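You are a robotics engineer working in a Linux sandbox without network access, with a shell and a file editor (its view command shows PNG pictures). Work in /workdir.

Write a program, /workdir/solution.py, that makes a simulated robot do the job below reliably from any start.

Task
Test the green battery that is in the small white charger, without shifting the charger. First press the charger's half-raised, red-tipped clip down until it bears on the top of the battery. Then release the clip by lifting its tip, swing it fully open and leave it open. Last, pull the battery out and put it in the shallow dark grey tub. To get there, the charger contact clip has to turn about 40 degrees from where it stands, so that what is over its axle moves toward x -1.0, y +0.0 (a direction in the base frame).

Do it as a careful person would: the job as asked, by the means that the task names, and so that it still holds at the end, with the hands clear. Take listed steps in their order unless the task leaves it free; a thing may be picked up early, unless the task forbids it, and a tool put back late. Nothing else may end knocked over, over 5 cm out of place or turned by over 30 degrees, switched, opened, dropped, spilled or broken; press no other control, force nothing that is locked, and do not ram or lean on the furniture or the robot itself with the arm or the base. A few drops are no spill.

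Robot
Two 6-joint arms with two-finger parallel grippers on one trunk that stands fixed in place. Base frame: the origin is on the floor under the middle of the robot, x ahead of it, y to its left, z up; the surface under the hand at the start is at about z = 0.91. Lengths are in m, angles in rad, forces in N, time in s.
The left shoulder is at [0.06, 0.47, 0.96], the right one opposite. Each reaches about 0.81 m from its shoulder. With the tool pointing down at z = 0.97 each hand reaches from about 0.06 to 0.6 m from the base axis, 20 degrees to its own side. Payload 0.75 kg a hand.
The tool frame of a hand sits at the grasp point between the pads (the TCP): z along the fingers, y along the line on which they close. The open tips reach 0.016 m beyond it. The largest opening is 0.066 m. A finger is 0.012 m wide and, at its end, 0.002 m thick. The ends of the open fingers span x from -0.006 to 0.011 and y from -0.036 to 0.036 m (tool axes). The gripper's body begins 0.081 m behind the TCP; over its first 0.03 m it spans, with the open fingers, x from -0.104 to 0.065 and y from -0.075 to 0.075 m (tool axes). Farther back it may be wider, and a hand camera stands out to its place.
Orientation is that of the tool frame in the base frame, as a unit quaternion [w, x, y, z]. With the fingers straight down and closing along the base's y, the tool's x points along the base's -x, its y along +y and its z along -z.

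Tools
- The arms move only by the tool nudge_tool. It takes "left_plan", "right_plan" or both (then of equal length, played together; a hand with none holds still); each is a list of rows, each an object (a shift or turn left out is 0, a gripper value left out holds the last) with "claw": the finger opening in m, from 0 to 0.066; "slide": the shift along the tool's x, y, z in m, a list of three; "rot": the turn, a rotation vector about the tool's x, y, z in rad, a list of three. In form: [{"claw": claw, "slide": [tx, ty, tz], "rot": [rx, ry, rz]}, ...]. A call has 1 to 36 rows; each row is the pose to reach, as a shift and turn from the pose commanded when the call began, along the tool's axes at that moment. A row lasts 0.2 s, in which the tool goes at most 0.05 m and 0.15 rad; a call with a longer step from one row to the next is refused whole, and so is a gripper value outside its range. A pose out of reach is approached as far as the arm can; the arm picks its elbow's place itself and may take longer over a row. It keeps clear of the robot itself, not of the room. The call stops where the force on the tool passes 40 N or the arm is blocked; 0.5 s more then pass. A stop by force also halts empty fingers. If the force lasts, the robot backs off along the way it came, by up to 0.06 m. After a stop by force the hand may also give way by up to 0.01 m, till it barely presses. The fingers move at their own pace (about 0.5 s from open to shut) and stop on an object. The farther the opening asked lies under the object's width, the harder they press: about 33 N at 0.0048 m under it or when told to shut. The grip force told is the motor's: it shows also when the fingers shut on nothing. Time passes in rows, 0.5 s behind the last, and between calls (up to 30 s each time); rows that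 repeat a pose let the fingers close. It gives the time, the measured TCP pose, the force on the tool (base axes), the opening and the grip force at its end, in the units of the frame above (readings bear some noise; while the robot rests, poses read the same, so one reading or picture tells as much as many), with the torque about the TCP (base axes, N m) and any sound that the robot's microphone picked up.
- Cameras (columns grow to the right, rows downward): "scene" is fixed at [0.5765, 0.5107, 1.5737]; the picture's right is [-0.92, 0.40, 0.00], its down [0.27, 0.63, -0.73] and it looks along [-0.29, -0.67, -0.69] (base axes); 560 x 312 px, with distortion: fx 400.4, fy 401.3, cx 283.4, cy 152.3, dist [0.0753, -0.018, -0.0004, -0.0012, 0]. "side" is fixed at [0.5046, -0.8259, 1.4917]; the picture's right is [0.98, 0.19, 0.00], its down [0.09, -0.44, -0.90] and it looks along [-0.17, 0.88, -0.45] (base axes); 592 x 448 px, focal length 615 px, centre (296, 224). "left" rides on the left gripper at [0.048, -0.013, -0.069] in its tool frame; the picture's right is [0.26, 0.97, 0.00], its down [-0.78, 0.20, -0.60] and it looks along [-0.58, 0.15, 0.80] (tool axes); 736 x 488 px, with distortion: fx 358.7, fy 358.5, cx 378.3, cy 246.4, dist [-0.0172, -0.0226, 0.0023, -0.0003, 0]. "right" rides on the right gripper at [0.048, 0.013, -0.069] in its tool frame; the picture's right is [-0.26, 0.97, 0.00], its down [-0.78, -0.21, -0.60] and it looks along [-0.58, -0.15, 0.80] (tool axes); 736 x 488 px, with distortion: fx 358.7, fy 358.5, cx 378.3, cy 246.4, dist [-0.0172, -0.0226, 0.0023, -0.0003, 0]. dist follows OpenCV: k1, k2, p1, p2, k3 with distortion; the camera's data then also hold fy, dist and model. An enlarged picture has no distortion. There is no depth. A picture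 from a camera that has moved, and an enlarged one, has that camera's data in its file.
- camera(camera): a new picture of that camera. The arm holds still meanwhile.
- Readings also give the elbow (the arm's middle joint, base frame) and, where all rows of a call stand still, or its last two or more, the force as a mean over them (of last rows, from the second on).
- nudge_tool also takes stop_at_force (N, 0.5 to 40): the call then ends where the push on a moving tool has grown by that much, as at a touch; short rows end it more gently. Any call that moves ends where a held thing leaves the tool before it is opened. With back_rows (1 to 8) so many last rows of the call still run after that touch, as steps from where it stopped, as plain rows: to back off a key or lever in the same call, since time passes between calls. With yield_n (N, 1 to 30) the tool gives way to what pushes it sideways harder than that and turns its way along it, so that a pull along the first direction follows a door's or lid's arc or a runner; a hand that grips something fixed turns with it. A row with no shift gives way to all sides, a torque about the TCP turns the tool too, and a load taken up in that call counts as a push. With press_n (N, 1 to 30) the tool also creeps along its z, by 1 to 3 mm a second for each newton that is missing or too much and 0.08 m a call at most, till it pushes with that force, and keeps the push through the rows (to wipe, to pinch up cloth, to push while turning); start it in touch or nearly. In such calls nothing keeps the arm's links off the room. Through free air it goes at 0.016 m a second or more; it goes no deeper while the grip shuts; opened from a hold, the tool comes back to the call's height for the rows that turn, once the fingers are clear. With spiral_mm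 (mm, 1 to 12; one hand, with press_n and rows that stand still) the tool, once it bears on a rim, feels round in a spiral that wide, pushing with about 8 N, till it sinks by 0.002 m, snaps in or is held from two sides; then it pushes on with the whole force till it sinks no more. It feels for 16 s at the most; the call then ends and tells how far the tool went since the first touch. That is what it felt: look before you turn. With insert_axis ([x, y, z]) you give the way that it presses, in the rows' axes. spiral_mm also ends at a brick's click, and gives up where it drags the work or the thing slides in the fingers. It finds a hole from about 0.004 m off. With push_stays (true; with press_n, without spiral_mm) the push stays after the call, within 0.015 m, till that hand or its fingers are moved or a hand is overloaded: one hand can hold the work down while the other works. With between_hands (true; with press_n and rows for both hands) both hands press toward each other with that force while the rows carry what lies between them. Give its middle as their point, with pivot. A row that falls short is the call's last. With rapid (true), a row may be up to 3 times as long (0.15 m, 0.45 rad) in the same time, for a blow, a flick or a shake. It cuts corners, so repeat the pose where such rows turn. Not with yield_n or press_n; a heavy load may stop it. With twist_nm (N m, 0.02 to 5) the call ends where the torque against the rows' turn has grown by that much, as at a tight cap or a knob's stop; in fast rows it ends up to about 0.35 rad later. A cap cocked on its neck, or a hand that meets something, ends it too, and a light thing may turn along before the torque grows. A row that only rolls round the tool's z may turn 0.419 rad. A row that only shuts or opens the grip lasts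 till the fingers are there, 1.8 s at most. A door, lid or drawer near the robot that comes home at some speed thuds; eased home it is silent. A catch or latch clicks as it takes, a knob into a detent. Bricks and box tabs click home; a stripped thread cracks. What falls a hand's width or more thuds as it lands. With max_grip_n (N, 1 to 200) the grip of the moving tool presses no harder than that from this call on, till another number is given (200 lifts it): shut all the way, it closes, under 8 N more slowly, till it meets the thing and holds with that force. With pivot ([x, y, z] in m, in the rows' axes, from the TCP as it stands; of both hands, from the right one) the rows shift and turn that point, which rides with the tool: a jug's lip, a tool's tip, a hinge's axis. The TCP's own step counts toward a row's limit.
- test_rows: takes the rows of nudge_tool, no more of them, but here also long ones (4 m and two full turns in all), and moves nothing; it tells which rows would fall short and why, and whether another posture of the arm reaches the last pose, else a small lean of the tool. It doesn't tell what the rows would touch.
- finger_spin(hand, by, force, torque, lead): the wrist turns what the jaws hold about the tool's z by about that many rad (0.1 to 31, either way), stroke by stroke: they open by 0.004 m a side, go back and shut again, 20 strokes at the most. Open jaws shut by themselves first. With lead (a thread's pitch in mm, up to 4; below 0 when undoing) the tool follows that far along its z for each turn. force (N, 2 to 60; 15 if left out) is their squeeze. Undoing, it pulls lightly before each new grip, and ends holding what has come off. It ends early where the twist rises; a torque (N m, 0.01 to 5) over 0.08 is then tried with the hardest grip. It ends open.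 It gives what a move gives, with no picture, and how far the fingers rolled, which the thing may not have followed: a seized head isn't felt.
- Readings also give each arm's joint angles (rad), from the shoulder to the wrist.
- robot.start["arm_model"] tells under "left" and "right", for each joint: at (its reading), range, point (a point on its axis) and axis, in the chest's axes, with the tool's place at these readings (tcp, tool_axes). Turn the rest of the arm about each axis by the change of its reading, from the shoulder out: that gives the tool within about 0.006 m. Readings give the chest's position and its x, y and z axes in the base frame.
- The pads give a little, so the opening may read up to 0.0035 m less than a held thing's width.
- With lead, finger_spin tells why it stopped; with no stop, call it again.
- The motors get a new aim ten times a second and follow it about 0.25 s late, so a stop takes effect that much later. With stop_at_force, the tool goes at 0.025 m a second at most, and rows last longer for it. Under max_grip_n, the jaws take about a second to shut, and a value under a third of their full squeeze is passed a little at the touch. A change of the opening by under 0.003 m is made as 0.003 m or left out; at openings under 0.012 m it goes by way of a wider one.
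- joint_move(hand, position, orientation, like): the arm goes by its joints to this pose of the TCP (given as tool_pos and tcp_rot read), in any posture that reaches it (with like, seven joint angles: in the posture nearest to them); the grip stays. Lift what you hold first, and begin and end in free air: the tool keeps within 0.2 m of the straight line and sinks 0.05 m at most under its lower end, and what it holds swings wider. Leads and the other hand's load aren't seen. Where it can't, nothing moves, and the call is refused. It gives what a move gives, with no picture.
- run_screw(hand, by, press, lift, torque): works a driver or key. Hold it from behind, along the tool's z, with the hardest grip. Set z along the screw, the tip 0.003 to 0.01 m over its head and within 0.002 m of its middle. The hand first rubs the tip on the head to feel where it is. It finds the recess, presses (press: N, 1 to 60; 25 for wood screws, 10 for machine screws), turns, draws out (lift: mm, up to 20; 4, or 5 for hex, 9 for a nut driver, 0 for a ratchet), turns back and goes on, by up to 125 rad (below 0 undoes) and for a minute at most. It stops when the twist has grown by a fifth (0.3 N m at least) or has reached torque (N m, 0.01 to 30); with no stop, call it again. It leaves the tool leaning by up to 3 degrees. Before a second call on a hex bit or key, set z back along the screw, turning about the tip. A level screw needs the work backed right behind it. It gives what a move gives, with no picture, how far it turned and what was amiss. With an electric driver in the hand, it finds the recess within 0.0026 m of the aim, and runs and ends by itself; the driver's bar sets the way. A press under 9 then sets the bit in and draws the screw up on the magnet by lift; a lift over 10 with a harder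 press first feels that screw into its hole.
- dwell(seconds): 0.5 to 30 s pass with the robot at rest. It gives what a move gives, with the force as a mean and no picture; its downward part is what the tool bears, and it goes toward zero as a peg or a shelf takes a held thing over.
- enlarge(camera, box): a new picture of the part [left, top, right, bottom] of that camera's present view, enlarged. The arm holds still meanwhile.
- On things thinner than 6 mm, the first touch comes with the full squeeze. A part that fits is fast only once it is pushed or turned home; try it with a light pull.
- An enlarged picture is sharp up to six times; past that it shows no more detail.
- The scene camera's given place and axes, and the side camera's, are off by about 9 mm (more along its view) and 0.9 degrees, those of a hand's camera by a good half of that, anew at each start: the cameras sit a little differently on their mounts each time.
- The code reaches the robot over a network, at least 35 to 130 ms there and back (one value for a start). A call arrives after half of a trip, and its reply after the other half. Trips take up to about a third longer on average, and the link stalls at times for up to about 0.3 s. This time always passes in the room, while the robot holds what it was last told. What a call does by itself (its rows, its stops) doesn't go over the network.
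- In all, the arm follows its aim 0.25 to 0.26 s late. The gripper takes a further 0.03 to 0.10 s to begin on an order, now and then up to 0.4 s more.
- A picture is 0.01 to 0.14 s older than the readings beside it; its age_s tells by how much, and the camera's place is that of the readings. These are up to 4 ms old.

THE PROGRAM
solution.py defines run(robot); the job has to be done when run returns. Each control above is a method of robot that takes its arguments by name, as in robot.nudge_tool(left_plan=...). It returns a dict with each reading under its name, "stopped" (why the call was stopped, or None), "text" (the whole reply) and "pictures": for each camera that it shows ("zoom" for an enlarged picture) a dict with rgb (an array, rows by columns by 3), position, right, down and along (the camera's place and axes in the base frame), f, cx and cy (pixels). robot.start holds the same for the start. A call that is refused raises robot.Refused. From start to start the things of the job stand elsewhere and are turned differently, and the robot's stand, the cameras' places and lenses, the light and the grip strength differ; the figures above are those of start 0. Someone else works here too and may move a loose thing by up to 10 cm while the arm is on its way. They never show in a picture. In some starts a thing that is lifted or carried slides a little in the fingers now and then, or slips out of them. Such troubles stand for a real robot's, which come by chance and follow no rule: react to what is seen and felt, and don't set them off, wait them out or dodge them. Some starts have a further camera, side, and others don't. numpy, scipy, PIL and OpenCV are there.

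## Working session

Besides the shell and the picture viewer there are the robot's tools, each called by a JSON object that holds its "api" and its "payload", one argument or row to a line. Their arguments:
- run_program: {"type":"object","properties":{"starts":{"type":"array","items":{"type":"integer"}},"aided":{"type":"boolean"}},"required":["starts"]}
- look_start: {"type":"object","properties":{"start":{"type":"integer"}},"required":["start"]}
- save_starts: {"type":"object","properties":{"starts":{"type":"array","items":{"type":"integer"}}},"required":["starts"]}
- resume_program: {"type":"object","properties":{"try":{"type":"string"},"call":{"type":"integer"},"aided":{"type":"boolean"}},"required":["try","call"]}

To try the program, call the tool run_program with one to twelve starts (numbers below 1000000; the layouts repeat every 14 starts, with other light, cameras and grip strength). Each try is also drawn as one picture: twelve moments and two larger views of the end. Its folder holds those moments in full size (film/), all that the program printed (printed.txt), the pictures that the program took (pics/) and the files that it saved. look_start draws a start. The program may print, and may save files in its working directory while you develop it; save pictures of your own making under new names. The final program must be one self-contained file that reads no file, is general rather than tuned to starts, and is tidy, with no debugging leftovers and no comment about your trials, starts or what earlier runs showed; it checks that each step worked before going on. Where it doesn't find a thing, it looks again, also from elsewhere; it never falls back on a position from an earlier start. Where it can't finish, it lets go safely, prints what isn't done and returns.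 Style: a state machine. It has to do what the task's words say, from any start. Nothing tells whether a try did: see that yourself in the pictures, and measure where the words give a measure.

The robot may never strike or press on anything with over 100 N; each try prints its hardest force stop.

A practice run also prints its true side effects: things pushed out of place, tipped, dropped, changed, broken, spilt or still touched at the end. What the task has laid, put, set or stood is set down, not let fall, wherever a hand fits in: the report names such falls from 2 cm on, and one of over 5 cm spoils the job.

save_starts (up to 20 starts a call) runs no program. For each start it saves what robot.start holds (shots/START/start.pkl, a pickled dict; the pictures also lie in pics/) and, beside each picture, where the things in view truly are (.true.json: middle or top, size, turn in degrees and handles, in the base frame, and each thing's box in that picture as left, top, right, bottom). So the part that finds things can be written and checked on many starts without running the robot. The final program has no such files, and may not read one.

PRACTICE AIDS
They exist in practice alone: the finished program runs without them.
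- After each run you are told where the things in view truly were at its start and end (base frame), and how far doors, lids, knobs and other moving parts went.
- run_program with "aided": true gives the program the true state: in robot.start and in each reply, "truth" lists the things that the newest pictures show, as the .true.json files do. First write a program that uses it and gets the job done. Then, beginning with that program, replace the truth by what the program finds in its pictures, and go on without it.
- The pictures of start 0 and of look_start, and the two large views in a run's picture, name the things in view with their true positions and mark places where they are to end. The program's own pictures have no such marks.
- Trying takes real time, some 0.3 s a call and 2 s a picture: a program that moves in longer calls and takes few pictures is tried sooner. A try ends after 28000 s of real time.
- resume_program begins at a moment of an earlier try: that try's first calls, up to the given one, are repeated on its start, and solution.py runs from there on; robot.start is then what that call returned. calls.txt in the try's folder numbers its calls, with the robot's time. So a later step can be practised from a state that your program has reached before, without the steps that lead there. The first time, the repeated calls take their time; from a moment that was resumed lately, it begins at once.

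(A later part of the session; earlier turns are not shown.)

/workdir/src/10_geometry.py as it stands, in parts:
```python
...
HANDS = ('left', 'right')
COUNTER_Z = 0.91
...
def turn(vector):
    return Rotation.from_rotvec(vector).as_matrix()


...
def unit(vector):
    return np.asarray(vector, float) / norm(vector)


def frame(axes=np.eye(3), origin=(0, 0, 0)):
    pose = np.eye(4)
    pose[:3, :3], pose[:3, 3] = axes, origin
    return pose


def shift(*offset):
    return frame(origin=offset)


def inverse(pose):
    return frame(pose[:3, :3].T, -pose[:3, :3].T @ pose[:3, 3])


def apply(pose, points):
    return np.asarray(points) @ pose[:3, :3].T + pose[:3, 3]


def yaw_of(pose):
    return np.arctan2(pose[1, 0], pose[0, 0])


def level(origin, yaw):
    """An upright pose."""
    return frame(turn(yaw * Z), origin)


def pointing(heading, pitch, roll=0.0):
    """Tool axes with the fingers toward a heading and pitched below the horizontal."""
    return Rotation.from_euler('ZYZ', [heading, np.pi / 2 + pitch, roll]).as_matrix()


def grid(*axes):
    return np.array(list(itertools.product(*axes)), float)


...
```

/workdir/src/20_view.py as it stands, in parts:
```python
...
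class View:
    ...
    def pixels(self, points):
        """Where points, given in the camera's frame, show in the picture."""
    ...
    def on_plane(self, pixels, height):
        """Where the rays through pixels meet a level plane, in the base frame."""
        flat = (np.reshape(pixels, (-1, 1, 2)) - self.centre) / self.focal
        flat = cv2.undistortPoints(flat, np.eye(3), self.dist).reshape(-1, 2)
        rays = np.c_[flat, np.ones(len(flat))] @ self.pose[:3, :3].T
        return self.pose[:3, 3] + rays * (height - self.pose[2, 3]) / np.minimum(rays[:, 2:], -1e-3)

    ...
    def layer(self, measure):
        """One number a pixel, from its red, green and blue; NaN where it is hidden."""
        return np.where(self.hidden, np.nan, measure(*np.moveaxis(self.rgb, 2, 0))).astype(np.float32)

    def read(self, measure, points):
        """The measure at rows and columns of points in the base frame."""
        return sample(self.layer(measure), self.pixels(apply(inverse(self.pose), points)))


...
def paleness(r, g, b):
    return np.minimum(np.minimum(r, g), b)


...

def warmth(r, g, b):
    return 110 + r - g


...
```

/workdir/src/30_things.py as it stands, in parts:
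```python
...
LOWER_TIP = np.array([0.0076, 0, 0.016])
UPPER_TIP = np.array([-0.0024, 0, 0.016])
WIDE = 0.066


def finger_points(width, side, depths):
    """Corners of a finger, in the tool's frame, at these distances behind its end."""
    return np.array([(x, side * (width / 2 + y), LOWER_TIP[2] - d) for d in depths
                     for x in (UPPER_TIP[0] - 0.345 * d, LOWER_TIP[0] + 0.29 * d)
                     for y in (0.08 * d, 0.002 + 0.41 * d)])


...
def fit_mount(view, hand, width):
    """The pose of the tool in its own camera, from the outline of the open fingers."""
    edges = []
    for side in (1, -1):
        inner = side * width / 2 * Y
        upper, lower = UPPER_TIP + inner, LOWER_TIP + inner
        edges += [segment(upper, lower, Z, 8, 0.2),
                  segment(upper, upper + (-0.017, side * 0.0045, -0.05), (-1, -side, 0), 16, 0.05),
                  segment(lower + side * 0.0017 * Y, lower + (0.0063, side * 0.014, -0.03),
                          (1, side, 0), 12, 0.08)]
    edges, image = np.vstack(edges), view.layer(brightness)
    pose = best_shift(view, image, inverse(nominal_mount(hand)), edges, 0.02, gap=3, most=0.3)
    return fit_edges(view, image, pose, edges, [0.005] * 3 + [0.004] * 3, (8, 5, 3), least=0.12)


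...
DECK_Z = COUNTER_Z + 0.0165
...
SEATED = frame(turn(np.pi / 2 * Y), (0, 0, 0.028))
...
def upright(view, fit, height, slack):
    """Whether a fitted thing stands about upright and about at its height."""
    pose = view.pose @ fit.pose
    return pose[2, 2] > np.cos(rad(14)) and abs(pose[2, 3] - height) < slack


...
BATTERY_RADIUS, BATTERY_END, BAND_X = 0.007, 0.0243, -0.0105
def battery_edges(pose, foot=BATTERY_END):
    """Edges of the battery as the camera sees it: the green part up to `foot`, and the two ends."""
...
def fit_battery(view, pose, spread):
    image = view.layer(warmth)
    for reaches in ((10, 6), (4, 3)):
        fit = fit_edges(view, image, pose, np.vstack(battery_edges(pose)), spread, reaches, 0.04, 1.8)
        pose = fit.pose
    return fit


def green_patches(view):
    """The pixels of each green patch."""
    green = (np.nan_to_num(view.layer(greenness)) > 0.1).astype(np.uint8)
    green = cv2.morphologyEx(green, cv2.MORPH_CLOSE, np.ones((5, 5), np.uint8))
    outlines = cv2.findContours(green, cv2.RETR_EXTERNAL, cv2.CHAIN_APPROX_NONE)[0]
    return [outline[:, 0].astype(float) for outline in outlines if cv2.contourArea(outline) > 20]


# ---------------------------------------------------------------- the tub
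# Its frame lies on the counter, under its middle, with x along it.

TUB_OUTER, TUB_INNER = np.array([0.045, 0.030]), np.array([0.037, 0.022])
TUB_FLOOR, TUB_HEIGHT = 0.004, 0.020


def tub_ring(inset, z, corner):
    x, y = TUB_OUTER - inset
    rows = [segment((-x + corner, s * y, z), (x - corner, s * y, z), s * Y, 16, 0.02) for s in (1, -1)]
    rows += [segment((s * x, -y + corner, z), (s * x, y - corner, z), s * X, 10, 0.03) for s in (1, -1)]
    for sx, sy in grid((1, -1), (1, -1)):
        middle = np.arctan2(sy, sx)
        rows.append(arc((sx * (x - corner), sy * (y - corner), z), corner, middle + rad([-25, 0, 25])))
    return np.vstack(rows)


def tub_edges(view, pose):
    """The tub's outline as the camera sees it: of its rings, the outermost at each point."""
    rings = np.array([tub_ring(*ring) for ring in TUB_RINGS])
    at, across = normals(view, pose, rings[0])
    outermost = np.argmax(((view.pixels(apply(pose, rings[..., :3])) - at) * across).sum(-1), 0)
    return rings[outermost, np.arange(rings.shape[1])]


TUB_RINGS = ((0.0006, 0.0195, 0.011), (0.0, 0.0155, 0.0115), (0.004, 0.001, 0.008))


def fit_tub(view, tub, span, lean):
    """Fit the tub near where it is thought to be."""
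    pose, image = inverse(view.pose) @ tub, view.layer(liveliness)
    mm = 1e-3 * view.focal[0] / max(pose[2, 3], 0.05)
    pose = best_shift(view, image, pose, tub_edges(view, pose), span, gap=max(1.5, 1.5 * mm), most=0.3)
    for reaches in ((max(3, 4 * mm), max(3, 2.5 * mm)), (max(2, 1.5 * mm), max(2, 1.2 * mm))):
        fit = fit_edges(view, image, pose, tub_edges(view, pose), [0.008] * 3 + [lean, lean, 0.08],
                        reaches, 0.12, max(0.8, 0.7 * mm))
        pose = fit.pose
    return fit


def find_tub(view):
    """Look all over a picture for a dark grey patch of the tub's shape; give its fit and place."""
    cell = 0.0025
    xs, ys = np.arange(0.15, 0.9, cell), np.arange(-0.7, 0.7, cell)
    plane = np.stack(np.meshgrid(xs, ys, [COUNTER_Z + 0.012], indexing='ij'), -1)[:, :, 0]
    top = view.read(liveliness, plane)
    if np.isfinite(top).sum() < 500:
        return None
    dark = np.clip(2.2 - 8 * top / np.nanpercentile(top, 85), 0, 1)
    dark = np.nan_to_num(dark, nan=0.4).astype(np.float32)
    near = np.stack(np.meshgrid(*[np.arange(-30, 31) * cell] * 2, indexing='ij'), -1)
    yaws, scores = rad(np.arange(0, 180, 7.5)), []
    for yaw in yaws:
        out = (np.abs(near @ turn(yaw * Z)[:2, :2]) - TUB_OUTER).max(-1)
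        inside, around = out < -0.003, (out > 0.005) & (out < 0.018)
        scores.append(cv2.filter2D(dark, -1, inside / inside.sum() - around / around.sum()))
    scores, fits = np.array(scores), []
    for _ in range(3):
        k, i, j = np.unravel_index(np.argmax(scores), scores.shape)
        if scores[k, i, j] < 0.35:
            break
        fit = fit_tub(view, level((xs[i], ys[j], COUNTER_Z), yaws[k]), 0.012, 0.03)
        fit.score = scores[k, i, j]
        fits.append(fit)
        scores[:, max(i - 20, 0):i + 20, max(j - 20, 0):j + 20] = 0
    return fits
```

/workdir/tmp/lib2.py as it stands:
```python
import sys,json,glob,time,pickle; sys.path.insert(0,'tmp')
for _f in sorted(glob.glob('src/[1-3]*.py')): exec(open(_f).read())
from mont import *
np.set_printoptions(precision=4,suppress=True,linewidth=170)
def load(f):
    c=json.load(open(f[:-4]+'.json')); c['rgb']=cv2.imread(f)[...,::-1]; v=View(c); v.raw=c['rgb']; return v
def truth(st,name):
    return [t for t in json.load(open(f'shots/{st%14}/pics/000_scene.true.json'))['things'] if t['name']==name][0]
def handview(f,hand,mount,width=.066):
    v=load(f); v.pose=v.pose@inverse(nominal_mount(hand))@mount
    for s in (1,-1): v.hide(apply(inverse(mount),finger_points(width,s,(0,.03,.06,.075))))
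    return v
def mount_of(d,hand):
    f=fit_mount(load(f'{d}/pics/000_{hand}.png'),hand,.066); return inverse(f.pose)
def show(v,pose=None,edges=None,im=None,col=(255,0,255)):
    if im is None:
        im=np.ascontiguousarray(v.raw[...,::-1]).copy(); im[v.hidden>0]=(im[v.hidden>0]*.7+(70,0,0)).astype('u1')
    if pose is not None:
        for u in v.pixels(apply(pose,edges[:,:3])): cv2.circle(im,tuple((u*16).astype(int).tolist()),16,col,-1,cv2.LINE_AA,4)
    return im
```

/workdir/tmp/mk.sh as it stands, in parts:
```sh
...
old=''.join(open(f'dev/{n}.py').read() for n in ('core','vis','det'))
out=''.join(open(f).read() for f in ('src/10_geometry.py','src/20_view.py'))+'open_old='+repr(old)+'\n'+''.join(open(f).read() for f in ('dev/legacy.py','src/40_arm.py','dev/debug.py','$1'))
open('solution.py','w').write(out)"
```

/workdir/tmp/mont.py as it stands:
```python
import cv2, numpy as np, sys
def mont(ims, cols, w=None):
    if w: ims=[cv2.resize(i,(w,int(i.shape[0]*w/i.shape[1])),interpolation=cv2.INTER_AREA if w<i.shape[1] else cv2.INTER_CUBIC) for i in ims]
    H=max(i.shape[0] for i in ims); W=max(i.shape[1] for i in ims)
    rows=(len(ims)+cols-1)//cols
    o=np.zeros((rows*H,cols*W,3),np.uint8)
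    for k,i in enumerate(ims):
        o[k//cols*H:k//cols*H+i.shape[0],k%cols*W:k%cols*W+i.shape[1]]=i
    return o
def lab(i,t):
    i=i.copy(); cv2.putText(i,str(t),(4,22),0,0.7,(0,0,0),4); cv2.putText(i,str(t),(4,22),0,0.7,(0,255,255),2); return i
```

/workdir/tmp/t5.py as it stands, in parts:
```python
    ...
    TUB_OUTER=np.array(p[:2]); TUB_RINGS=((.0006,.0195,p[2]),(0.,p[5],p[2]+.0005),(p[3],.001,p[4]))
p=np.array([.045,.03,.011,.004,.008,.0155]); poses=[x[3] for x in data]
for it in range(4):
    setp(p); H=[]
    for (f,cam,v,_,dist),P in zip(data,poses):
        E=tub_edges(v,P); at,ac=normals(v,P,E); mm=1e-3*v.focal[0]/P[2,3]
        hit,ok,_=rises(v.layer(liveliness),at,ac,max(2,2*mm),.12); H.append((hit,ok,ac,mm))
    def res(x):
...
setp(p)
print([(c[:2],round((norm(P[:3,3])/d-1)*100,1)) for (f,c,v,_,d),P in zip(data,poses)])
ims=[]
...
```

View /workdir/tmp/a.png

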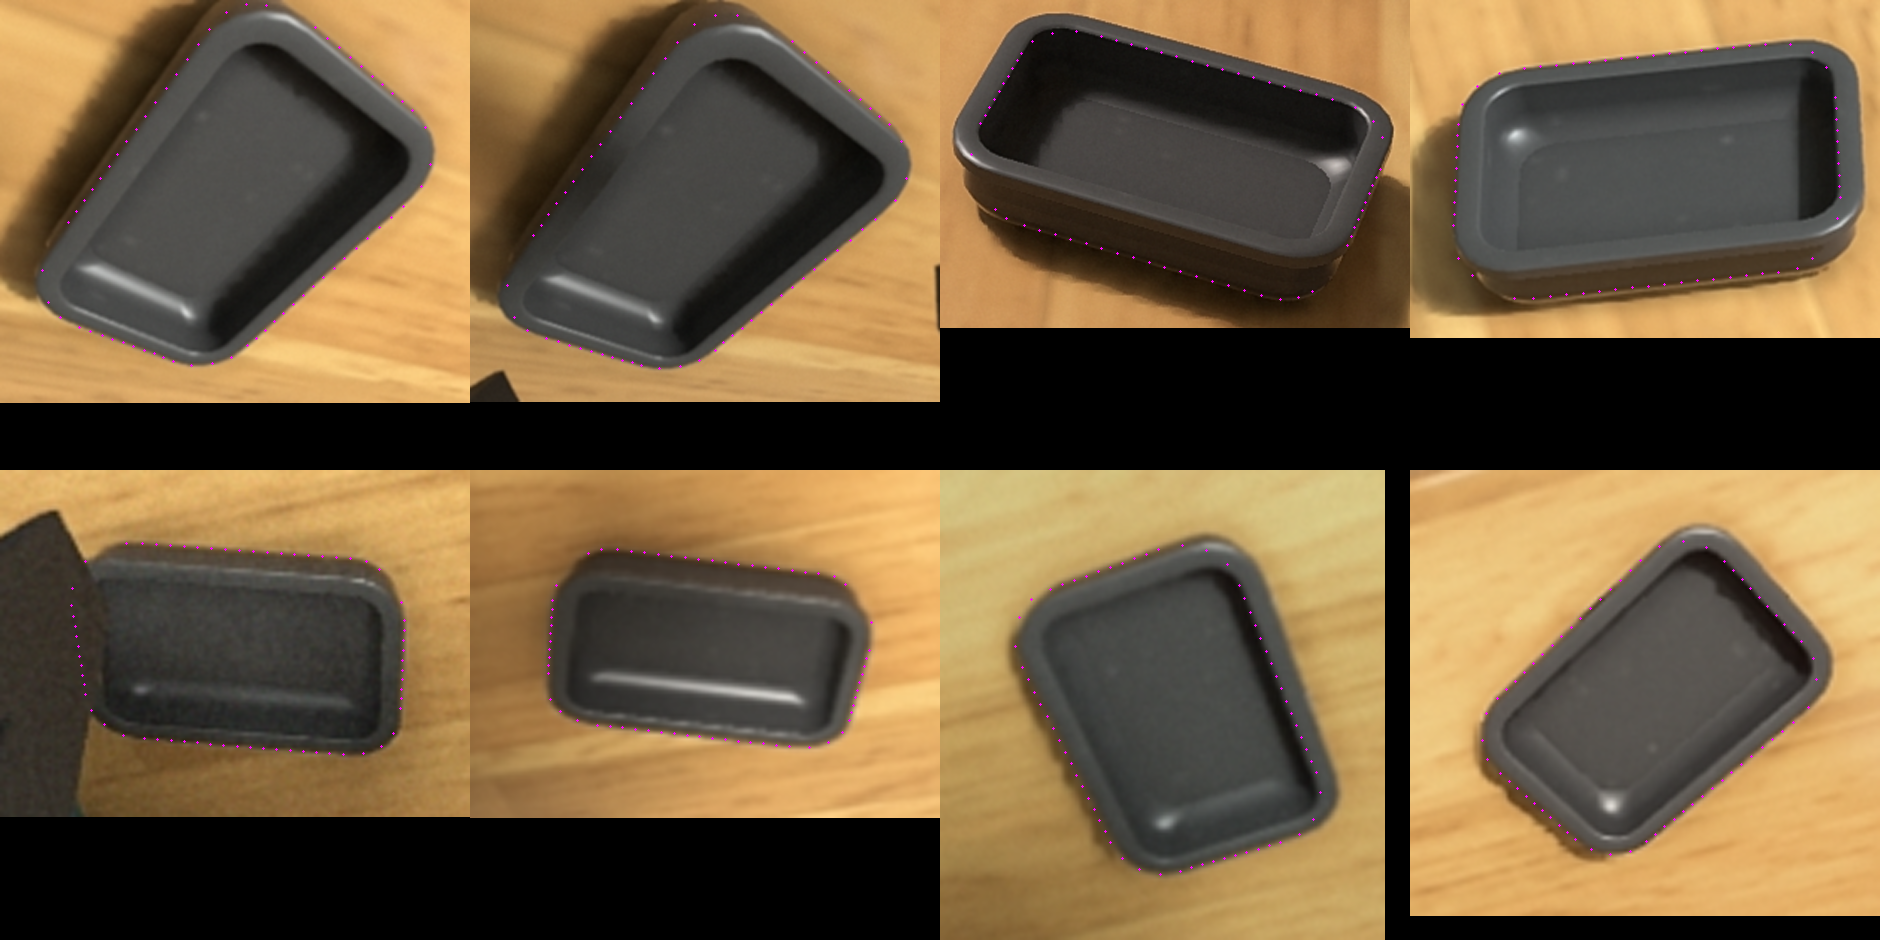

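```bash
cd /workdir; python3 - <<'E'
s=open('src/20_view.py').read()
s=s.replace('''def warmth(r, g, b):''','''def colourfulness(r, g, b):
    return 30 + np.maximum(np.maximum(r, g), b) - paleness(r, g, b)


def warmth(r, g, b):''')
open('src/20_view.py','w').write(s)
s=open('src/30_things.py').read()
s=s.replace("pose, image = inverse(view.pose) @ tub, view.layer(liveliness)","pose, image = inverse(view.pose) @ tub, view.layer(colourfulness)")
s=s.replace("np.array([0.045, 0.030])","np.array([0.0478, 0.0328])").replace("((0.0006, 0.0195, 0.011), (0.0, 0.0155, 0.0115), (0.004, 0.001, 0.008))","((0.0006, 0.0195, 0.014), (0.0, 0.015, 0.0145), (0.0055, 0.001, 0.010))")
s=s.replace("most=0.3)\n    for reaches in ((max(3, 4","most=0.45)\n    for reaches in ((max(3, 4").replace("reaches, 0.12, max(0.8","reaches, 0.14, max(0.8")
s=s.replace("for _ in range(3):\n        k, i, j","for _ in range(6):\n        k, i, j")
s=s.replace("""    return np.array([(x, side * (width / 2 + y), LOWER_TIP[2] - d) for d in depths
                     for x in (UPPER_TIP[0] - 0.345 * d, LOWER_TIP[0] + 0.29 * d)
                     for y in (0.08 * d, 0.002 + 0.41 * d)])""","""    return np.array([(x, side * (width / 2 + y), LOWER_TIP[2] - d) for d in depths
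                     for y, flare in ((0.08 * d, 0.29), (0.002 + 0.41 * d, 0.22))
                     for x in (UPPER_TIP[0] - 0.345 * d, LOWER_TIP[0] + flare * d)])""")
open('src/30_things.py','w').write(s)
s=open('tmp/t5.py').read()
s=s.replace("v.layer(liveliness),at,ac,max(2,2*mm),.12","v.layer(colourfulness),at,ac,max(2,2*mm),.14").replace("p=np.array([.045,.03,.011,.004,.008,.0155])","p=np.array([.0478,.0328,.014,.0055,.010,.015])").replace("round((norm(P[:3,3])/d-1)*100,1))","float(round((norm(P[:3,3])/d-1)*100,1)))").replace("range(4):\n    setp","range(2):\n    setp")
open('tmp/t5.py','w').write(s)
E
python3 tmp/t5.py
```

```text
0.9516129032258065 0.96875
0.890625 1.0
0.703125 1.0
0.921875 1.0
[48.0084 33.1176 15.6218  6.7926  9.5076 18.3963]
[47.9968 33.1303 15.5971  6.739   9.6361 18.4283]
[('sc', 0.3), ('si', -0.9), ('si', -0.1), ('sc', 0.7), ('sc', -0.1), ('si', 0.8), ('ri', -0.3), ('sc', -0.1), ('si', -0.4), ('ri', -0.4), ('sc', -0.4), ('si', -0.1), ('ri', 1.1), ('sc', -0.4), ('si', -1.1), ('sc', 0.6), ('si', 1.6), ('ri', 0.6), ('sc', 3.8), ('si', -0.3), ('ri', 0.1), ('sc', -0.5), ('si', 0.4), ('ri', -0.8), ('sc', 2.2), ('si', 0.0), ('le', 1.0), ('sc', -0.2), ('si', -1.3), ('sc', 0.7), ('si', 1.1), ('ri', -1.8), ('sc', -0.8), ('si', 0.7), ('ri', 1.7), ('ri', 2.3), ('zo', -1.3), ('zo', -0.7)]
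```

View /workdir/tmp/a.png

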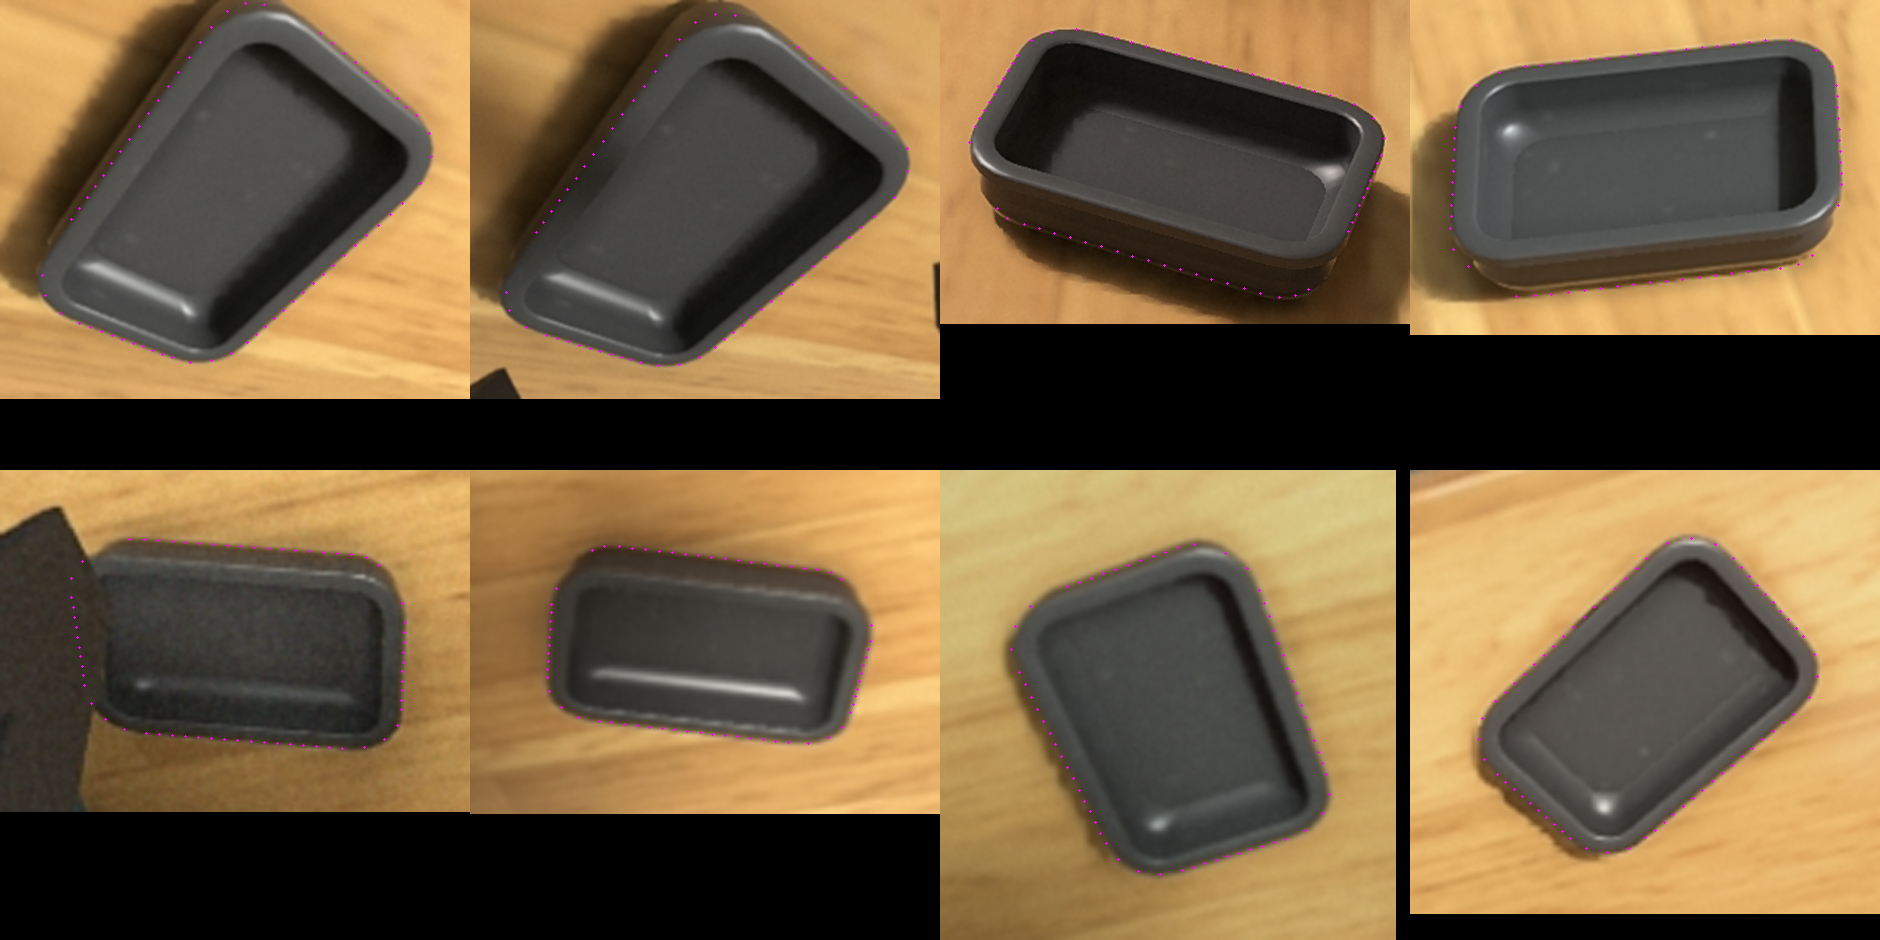

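```bash
cd /workdir; python3 - <<'E'
s=open('src/30_things.py').read()
s=s.replace("np.array([0.0478, 0.0328]), np.array([0.037, 0.022])","np.array([0.048, 0.033]), np.array([0.041, 0.026])")
s=s.replace("\n\nTUB_RINGS = ((0.0006, 0.0195, 0.014), (0.0, 0.015, 0.0145), (0.0055, 0.001, 0.010))\n","")
s=s.replace("rings = np.array([tub_ring(*ring) for ring in TUB_RINGS])","rings = np.array([tub_ring(0, 0.0185, 0.015), tub_ring(0.0065, 0.001, 0.0095)])")
s=s.replace("of its rings, the outermost at each point","of rim and foot, the outer one at each point")
open('src/30_things.py','w').write(s)
s=open('tmp/t4.py').read()
s=s.replace("""            o+=f' | {"T\"""","""            if norm(e)<50 or fit.agree>.6: o+=f' | {"T\"""")
open('tmp/t4.py','w').write(s)
E
```

```text
(no output)
```

{"api": "save_starts", "payload": {
  "starts": [98,99,100,101,102,103,104,105,106,107,108,109,110,111]
}}

```text
shots/98: start.pkl, pics/000_scene.true.json, pics/000_right.true.json, pics/000_left.true.json, pics/000_side.true.json
shots/99: start.pkl, pics/000_scene.true.json, pics/000_right.true.json, pics/000_left.true.json, pics/000_side.true.json
shots/100: start.pkl, pics/000_scene.true.json, pics/000_right.true.json, pics/000_left.true.json, pics/000_side.true.json
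shots/101: start.pkl, pics/000_scene.true.json, pics/000_right.true.json, pics/000_left.true.json, pics/000_side.true.json
shots/102: start.pkl, pics/000_scene.true.json, pics/000_right.true.json, pics/000_left.true.json, pics/000_side.true.json
shots/103: start.pkl, pics/000_scene.true.json, pics/000_right.true.json, pics/000_left.true.json, pics/000_side.true.json
shots/104: start.pkl, pics/000_scene.true.json, pics/000_right.true.json, pics/000_left.true.json, pics/000_side.true.json
shots/105: start.pkl, pics/000_scene.true.json, pics/000_right.true.json, pics/000_left.true.json, pics/000_side.true.json
shots/106: start.pkl, pics/000_scene.true.json, pics/000_right.true.json, pics/000_left.true.json, pics/000_side.true.json
shots/107: start.pkl, pics/000_scene.true.json, pics/000_right.true.json, pics/000_left.true.json, pics/000_side.true.json
shots/108: start.pkl, pics/000_scene.true.json, pics/000_right.true.json, pics/000_left.true.json, pics/000_side.true.json
shots/109: start.pkl, pics/000_scene.true.json, pics/000_right.true.json, pics/000_left.true.json, pics/000_side.true.json
shots/110: start.pkl, pics/000_scene.true.json, pics/000_right.true.json, pics/000_left.true.json, pics/000_side.true.json
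shots/111: start.pkl, pics/000_scene.true.json, pics/000_right.true.json, pics/000_left.true.json, pics/000_side.true.json
```

```bash
cd /workdir; python3 tmp/t4.py 8 9 11 1 98 99 100 101 102 103 104 105 106 107 108 109 110 111 | sed 's/ [0-9.]*s$//; s/  */ /g' | awk 'NF>3'
```

```text
8 scene | T s0.70 v1.00 a1.00 [ -2. 12. -28.] 1
8 side | T s0.95 v1.00 a0.86 [-9. -1. 3.] 0
8 right m1.00 | T s0.77 v0.91 a1.00 [ 0. -5. 0.] 0
9 scene | T s0.82 v1.00 a0.94 [ 4. 13. -4.] -1
9 side | T s0.52 v1.00 a1.00 [ 6. 1. -7.] -0
9 right m1.00 | T s0.76 v1.00 a1.00 [5. 2. 8.] -3 | FALSE s0.45 v0.55 a0.77 [ 71. -167. -7.] -82
11 scene | T s0.88 v1.00 a1.00 [-11. -7. -1.] 1 | FALSE s0.75 v1.00 a0.72 [ 273. -675. -7.] -68
11 side | T s0.95 v1.00 a0.78 [ 5. 10. -3.] -0
1 side | T s0.57 v1.00 a0.89 [ 6. -2. -23.] 0
1 left m1.00 CH 1.00 [-2. 16. -7.] 1.7 clip 46.2 | T s0.40 v0.62 a0.93 [ 1. 12. -1.] 2
98 scene | T s0.86 v1.00 a1.00 [-3. -3. -8.] -0
98 side | T s0.82 v1.00 a1.00 [-8. 11. -7.] 1
98 left m1.00 CH 0.93 [12. 7. 5.] -0.4 clip 45.6
99 scene | T s0.74 v1.00 a1.00 [ -6. -23. -12.] -0
99 side | T s0.89 v1.00 a0.92 [14. 4. -6.] 1
99 left m1.00 CH 0.95 [ 1. 14. -5.] 1.6 clip 46.1
100 scene | T s0.70 v1.00 a1.00 [10. -5. 14.] 0
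100 side | T s0.90 v1.00 a1.00 [ -9. -6. -11.] 1
100 left m1.00 CH 0.89 [21. 18. 7.] 1.4 clip 45.6
100 right m0.97 | T s0.79 v0.72 a0.96 [3. 3. 4.] 1
101 scene | T s0.51 v1.00 a0.92 [-5. 3. 7.] -0
101 side | T s0.93 v1.00 a1.00 [15. -6. -4.] -0
101 right m0.96 | T s0.88 v0.83 a1.00 [ -6. 16. -10.] -0
102 scene | T s0.96 v1.00 a1.00 [ 5. -5. -8.] 1
102 side | T s0.97 v1.00 a0.95 [9. 1. 1.] -0
102 right m1.00 | T s0.93 v1.00 a1.00 [ -5. 19. -10.] 1
103 scene | T s0.62 v1.00 a0.97 [ 27. -14. -10.] 0
103 side | T s0.89 v1.00 a1.00 [ 3. -12. -7.] -0
104 scene | T s0.95 v1.00 a1.00 [-7. 1. 9.] -1
104 side | T s0.94 v1.00 a0.91 [-2. 1. -5.] -2
104 left m1.00 CH 0.96 [ 9. -1. 4.] -2.1 clip 45.8
105 scene | T s0.70 v1.00 a1.00 [ 4. -14. -7.] 1
105 side | T s0.90 v1.00 a0.92 [ 8. -15. -19.] 3
105 right m1.00 | T s0.95 v1.00 a1.00 [ 14. -12. 2.] 1
106 scene | T s0.83 v1.00 a0.80 [ -8. -3. -24.] -0
106 side | T s0.94 v1.00 a0.73 [ 3. 4. -5.] 1
106 left m0.99 CH 0.93 [-11. 16. -16.] 2.3 clip 45.6
106 right m0.97 | T s0.62 v0.56 a0.97 [ 1. -5. -2.] 0
107 scene | T s0.57 v1.00 a1.00 [ 8. 2. -18.] -0
107 side | T s0.79 v1.00 a0.95 [ 0. -4. 5.] -1
107 left m1.00 CH 0.90 [-0. 7. -4.] 1.7 clip 45.8
107 right m0.99 | T s0.94 v1.00 a1.00 [7. 2. 9.] -3
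108 scene | T s0.83 v1.00 a0.97 [ 3. -3. -13.] 0
108 side | T s0.89 v1.00 a1.00 [ 13. -4. -15.] 0
108 left m0.99 | T s0.87 v0.95 a0.98 [ 9. 4. -4.] -2
109 scene | T s0.98 v1.00 a1.00 [-8. -2. 17.] 1
109 side | T s0.78 v1.00 a1.00 [-18. 12. -10.] 1
110 scene | T s0.96 v1.00 a1.00 [11. -8. 8.] -1
110 side | T s0.67 v1.00 a0.72 [ -4. 0. -15.] -0
110 left m1.00 CH 0.98 [-11. 2. -9.] 3.0 clip 45.6
110 right m1.00 | T s0.91 v1.00 a1.00 [12. -3. 6.] -2 | T s0.35 v0.72 a0.43 [ 7. 26. 11.] -2
111 scene | T s0.95 v1.00 a1.00 [ 7. -9. 0.] 0
111 side | T s0.94 v1.00 a1.00 [-4. -0. -5.] 1
111 left m0.94 CH 0.98 [11. 17. 5.] 2.0 clip 45.7 | T s0.36 v0.39 a1.00 [11. 16. 5.] 3
```

```bash
cd /workdir; python3 - <<'E'
s=open('src/30_things.py').read()
i=s.index("def find_tub(view):")
s=s[:i]+'''def find_tub(view):
    """Look all over a picture for dark grey patches of the tub's shape; give their fits."""
    cell = 0.0025
    xs, ys = np.arange(0.15, 0.9, cell), np.arange(-0.7, 0.7, cell)
    top = view.read(liveliness, np.stack(np.meshgrid(xs, ys, COUNTER_Z + 0.012, indexing='ij'), -1)[:, :, 0])
    if np.isfinite(top).sum() < 500:
        return []
    dark = np.clip(1.7 - 4 * top / np.nanpercentile(top, 85), 0, 1)
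    dark = np.nan_to_num(dark, nan=0.4).astype(np.float32)
    near = np.stack(np.meshgrid(*[np.arange(-30, 31) * cell] * 2, indexing='ij'), -1)
    yaws, scores = rad(np.arange(0, 180, 7.5)), []
    for yaw in yaws:
        out = (np.abs(near @ turn(yaw * Z)[:2, :2]) - TUB_OUTER).max(-1)
        inside, around = out < -0.003, (out > 0.005) & (out < 0.018)
        scores.append(cv2.filter2D(dark, -1, inside / inside.sum() - around / around.sum()))
    scores, fits = np.array(scores), []
    while len(fits) < 8 and scores.max() > 0.3:
        k, i, j = np.unravel_index(np.argmax(scores), scores.shape)
        fits.append(fit_tub(view, level((xs[i], ys[j], COUNTER_Z), yaws[k]), 0.012, 0.03))
        scores[:, max(i - 20, 0):i + 20, max(j - 20, 0):j + 20] = 0
    return [f for f in fits if f.in_view > 0.5 and f.agree > 0.7 and upright(view, f, COUNTER_Z, 0.05)]

'''
i=s.index("def green_patches"); j=s.index("# ---------------------------------------------------------------- the tub")
s=s[:i]+'''def green_patches(view):
    """The outline of each green patch, in pixels."""
    green = (np.nan_to_num(view.layer(greenness)) > 0.1).astype(np.uint8)
    green = cv2.morphologyEx(green, cv2.MORPH_CLOSE, np.ones((5, 5), np.uint8))
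    outlines = cv2.findContours(green, cv2.RETR_EXTERNAL, cv2.CHAIN_APPROX_NONE)[0]
    return [outline[:, 0].astype(np.float32) for outline in outlines if cv2.contourArea(outline) > 15]


def find_battery(view, ground):
    """Fits of the battery, lying or standing, to each green patch of about its size."""
    fits = []
    for outline in green_patches(view):
        height = COUNTER_Z
        for _ in range(2):
            patch = view.on_plane(outline, height + BATTERY_RADIUS)
            height = min(float(ground(patch.mean(0))), DECK_Z)
        middle, (length, width), angle = cv2.minAreaRect(patch[:, :2].astype(np.float32))
        if not (0.006 < min(length, width) < 0.03 and 0.012 < max(length, width) < 0.08):
            continue
        yaw = rad(angle + 90 * (width > length))
        lying = [level((*middle, height + BATTERY_RADIUS), y) @ shift(-(BAND_X + BATTERY_END) / 2, 0, 0)
                 for y in (yaw, yaw + np.pi)]
        cap = grid(np.linspace(-0.022, -0.013, 4), [0], [0.005])
        pale = [np.nan_to_num(view.read(paleness, apply(pose, cap)[None])).mean() for pose in lying]
        foot = view.on_plane(outline.mean(0), height + BATTERY_END - BAND_X / 2 - BATTERY_END / 2)[0]
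        standing = frame(SEATED[:3, :3], (*foot[:2], height + BATTERY_END))
        fits.append(max((fit_battery(view, inverse(view.pose) @ pose, [0.006] * 3 + [0.01, lean, 0.15])
                         for pose, lean in ((lying[int(np.argmax(pale))], 0.15), (standing, 0.05))),
                        key=lambda f: f.agree))
    return fits


def find_held(view, mount, grasp):
    """The battery's pose in the fingers, which it may have left by sliding or turning; or None."""
    fits = []
    for slide, swing in grid(np.arange(-0.018, 0.019, 0.003), rad([-20, 0, 20])):
        pose = inverse(mount) @ shift(*PINCH) @ frame(turn(swing * Y)) @ shift(*-PINCH) @ grasp @ shift(slide, 0, 0)
        fit = fit_battery(view, pose, [0.004, 0.001, 0.003, 0.01, 0.15, 0.02])
        fits.append((fit.agree * fit.in_view - abs(slide) - 0.05 * abs(swing), fit.agree, mount @ fit.pose))
    _, agree, pose = max(fits, key=lambda f: f[0])
    along = unit(pose[:3, 0] * [1, 0, 1])
    side = np.sign(grasp[1, 1]) * Y
    return frame(np.transpose([along, side, np.cross(along, side)]), pose[:3, 3] * [1, 0, 1]) if agree > 0.5 else None


'''+s[j:]
s=s.replace("WIDE = 0.066\n","PINCH = np.array([0.0026, 0, 0.008])\nWIDE = 0.066\n")
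open('src/30_things.py','w').write(s)
E
cat > tmp/t6.py <<'E'
exec(open('tmp/lib2.py').read())
d='runs/010_start0'; ims=[]
M=pointing(0,rad(35)); G=np.array([.0025,0,.007]); grasp=inverse(frame(M,-M@G))@frame(turn(np.pi/2*Y),[0,0,-.012])
print(grasp)
m=mount_of(d,'left')
for f,w in (('runs/010_start0/pics/048_left.png',.012),('runs/010_start0/pics/051_left.png',.012),('runs/009_start0/pics/072_left.png',.0127)):
    v=handview(f,'left',m,w); t=time.time(); g=find_held(v,m,grasp); print(g[:3,3]*1000,np.degrees(np.arctan2(g[2,0],g[0,0])),time.time()-t)
    P=inverse(m)@g; ims.append(show(v,P,np.vstack(battery_edges(P))))
for n,h in ((64,'left'),(67,'left'),(75,'right'),(78,'right')):
    v=handview(f'{d}/pics/0{n}_{h}.png',h,mount_of(d,h)); im=show(v)
    for fit in find_battery(v,lambda p:.91):
        P=v.pose@fit.pose; print(n,fit.agree,fit.in_view,(P[:3,3]-[.446,.026,.917])*1000,P[:3,0],np.degrees(yaw_of(P))); im=show(v,fit.pose,np.vstack(battery_edges(fit.pose)),im)
    ims.append(im)
cv2.imwrite('tmp/a.png',mont(ims[:1]+ims[2:],3,640))
E
python3 tmp/t6.py; cat > tmp/t7.py <<'E'
exec(open('tmp/lib2.py').read())
for st in [*range(14),*range(98,112)]:
    d=f'shots/{st}'; tub=truth(st,'battery tub'); o=f'{st}'
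    for cam in ('scene','side','left','right'):
        f=f'{d}/pics/000_{cam}.png'
        if not glob.glob(f): continue
        v=handview(f,cam,mount_of(d,cam)) if cam in HANDS else load(f); o+=' |'
        for fit in find_tub(v):
            P=v.pose@fit.pose; e=norm(P[:2,3]-tub['top'][:2])*1000
            o+=f' {"" if e<50 else "FALSE"}{fit.agree:.2f}/{fit.in_view:.1f}/{e:.0f}'
    print(o)
E
python3 tmp/t7.py
```

```text
[[ 0.8192  0.     -0.5736  0.0123]
 [ 0.      1.      0.      0.    ]
 [ 0.5736  0.      0.8192  0.0139]
 [ 0.      0.      0.      1.    ]]
[13.4253  0.     16.345 ] 27.04102456924936 0.2663111686706543
[13.3735  0.     16.3632] 26.976266058301917 0.25968456268310547
[11.1352  0.     23.2422] 37.62760160844075 0.25982213020324707
64 0.9076923076923077 1.0 [-0.1714 -5.443  -2.237 ] [ 0.8572 -0.4979  0.1315] -30.151776615954578
67 0.9076923076923077 1.0 [ 3.2253 -2.4322 -1.674 ] [ 0.864  -0.4881  0.1236] -29.466407033465398
75 1.0 1.0 [  2.2947  -4.0387 -13.5799] [ 0.8514 -0.5209  0.062 ] -31.457253808082065
78 0.9538461538461539 1.0 [  1.3002  -1.1182 -12.8342] [ 0.8553 -0.515   0.0566] -31.049979945936315
0 | 0.98/1.0/8 | 0.70/1.0/8 | |
1 | 0.97/1.0/24 | 0.88/1.0/6 | 0.93/0.6/12 |
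2 | 0.73/1.0/19 | | |
3 | 1.00/1.0/4 FALSE0.75/1.0/633 | 0.78/1.0/15 | | 1.00/0.8/17
4 | 1.00/1.0/10 FALSE0.72/1.0/187 | 1.00/1.0/12 | | 1.00/1.0/20
5 | 1.00/1.0/7 | 0.97/1.0/10 | | 0.98/1.0/19
6 | 1.00/1.0/22 | 0.95/1.0/20 | |
7 | 0.83/1.0/11 | 0.95/1.0/11 | 0.95/0.7/28 | 1.00/1.0/20
8 | 1.00/1.0/12 | 0.86/1.0/9 | | 1.00/0.9/5
9 | 0.94/1.0/14 | 1.00/1.0/7 | | 1.00/1.0/5 FALSE0.77/0.5/174
10 | 0.95/1.0/21 | 1.00/1.0/2 | |
11 | 1.00/1.0/13 FALSE0.72/1.0/728 FALSE0.73/1.0/682 | 0.75/1.0/10 | |
12 | 0.95/1.0/35 FALSE0.70/1.0/159 FALSE0.95/1.0/54 | 0.72/1.0/11 | | 1.00/0.7/10
13 | 1.00/1.0/14 | 0.94/1.0/3 | |
98 | 1.00/1.0/5 | 1.00/1.0/14 | |
99 | 1.00/1.0/23 | 0.92/1.0/15 | |
100 | 1.00/1.0/11 | 1.00/1.0/10 | | 0.96/0.7/4
101 | 0.94/1.0/6 | 1.00/1.0/16 | | 1.00/0.8/17 FALSE0.74/0.5/146
102 | 1.00/1.0/7 | 0.94/1.0/9 | | 1.00/1.0/20
103 | 0.97/1.0/30 | 1.00/1.0/12 | |
104 | 1.00/1.0/7 | 0.92/1.0/2 | |
105 | 1.00/1.0/15 | 0.92/1.0/17 | | 1.00/1.0/19
106 | 0.80/1.0/9 FALSE0.75/1.0/465 | 0.73/1.0/4 | | 0.97/0.5/6
107 | 1.00/1.0/9 | 0.95/1.0/5 | | 1.00/1.0/7
108 | 0.97/1.0/4 | 1.00/1.0/13 | 0.97/1.0/10 |
109 | 1.00/1.0/9 | 0.98/1.0/21 | |
110 | 1.00/1.0/13 | 0.72/1.0/4 | | 1.00/1.0/13
111 | 1.00/1.0/12 | 1.00/1.0/4 | |
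```

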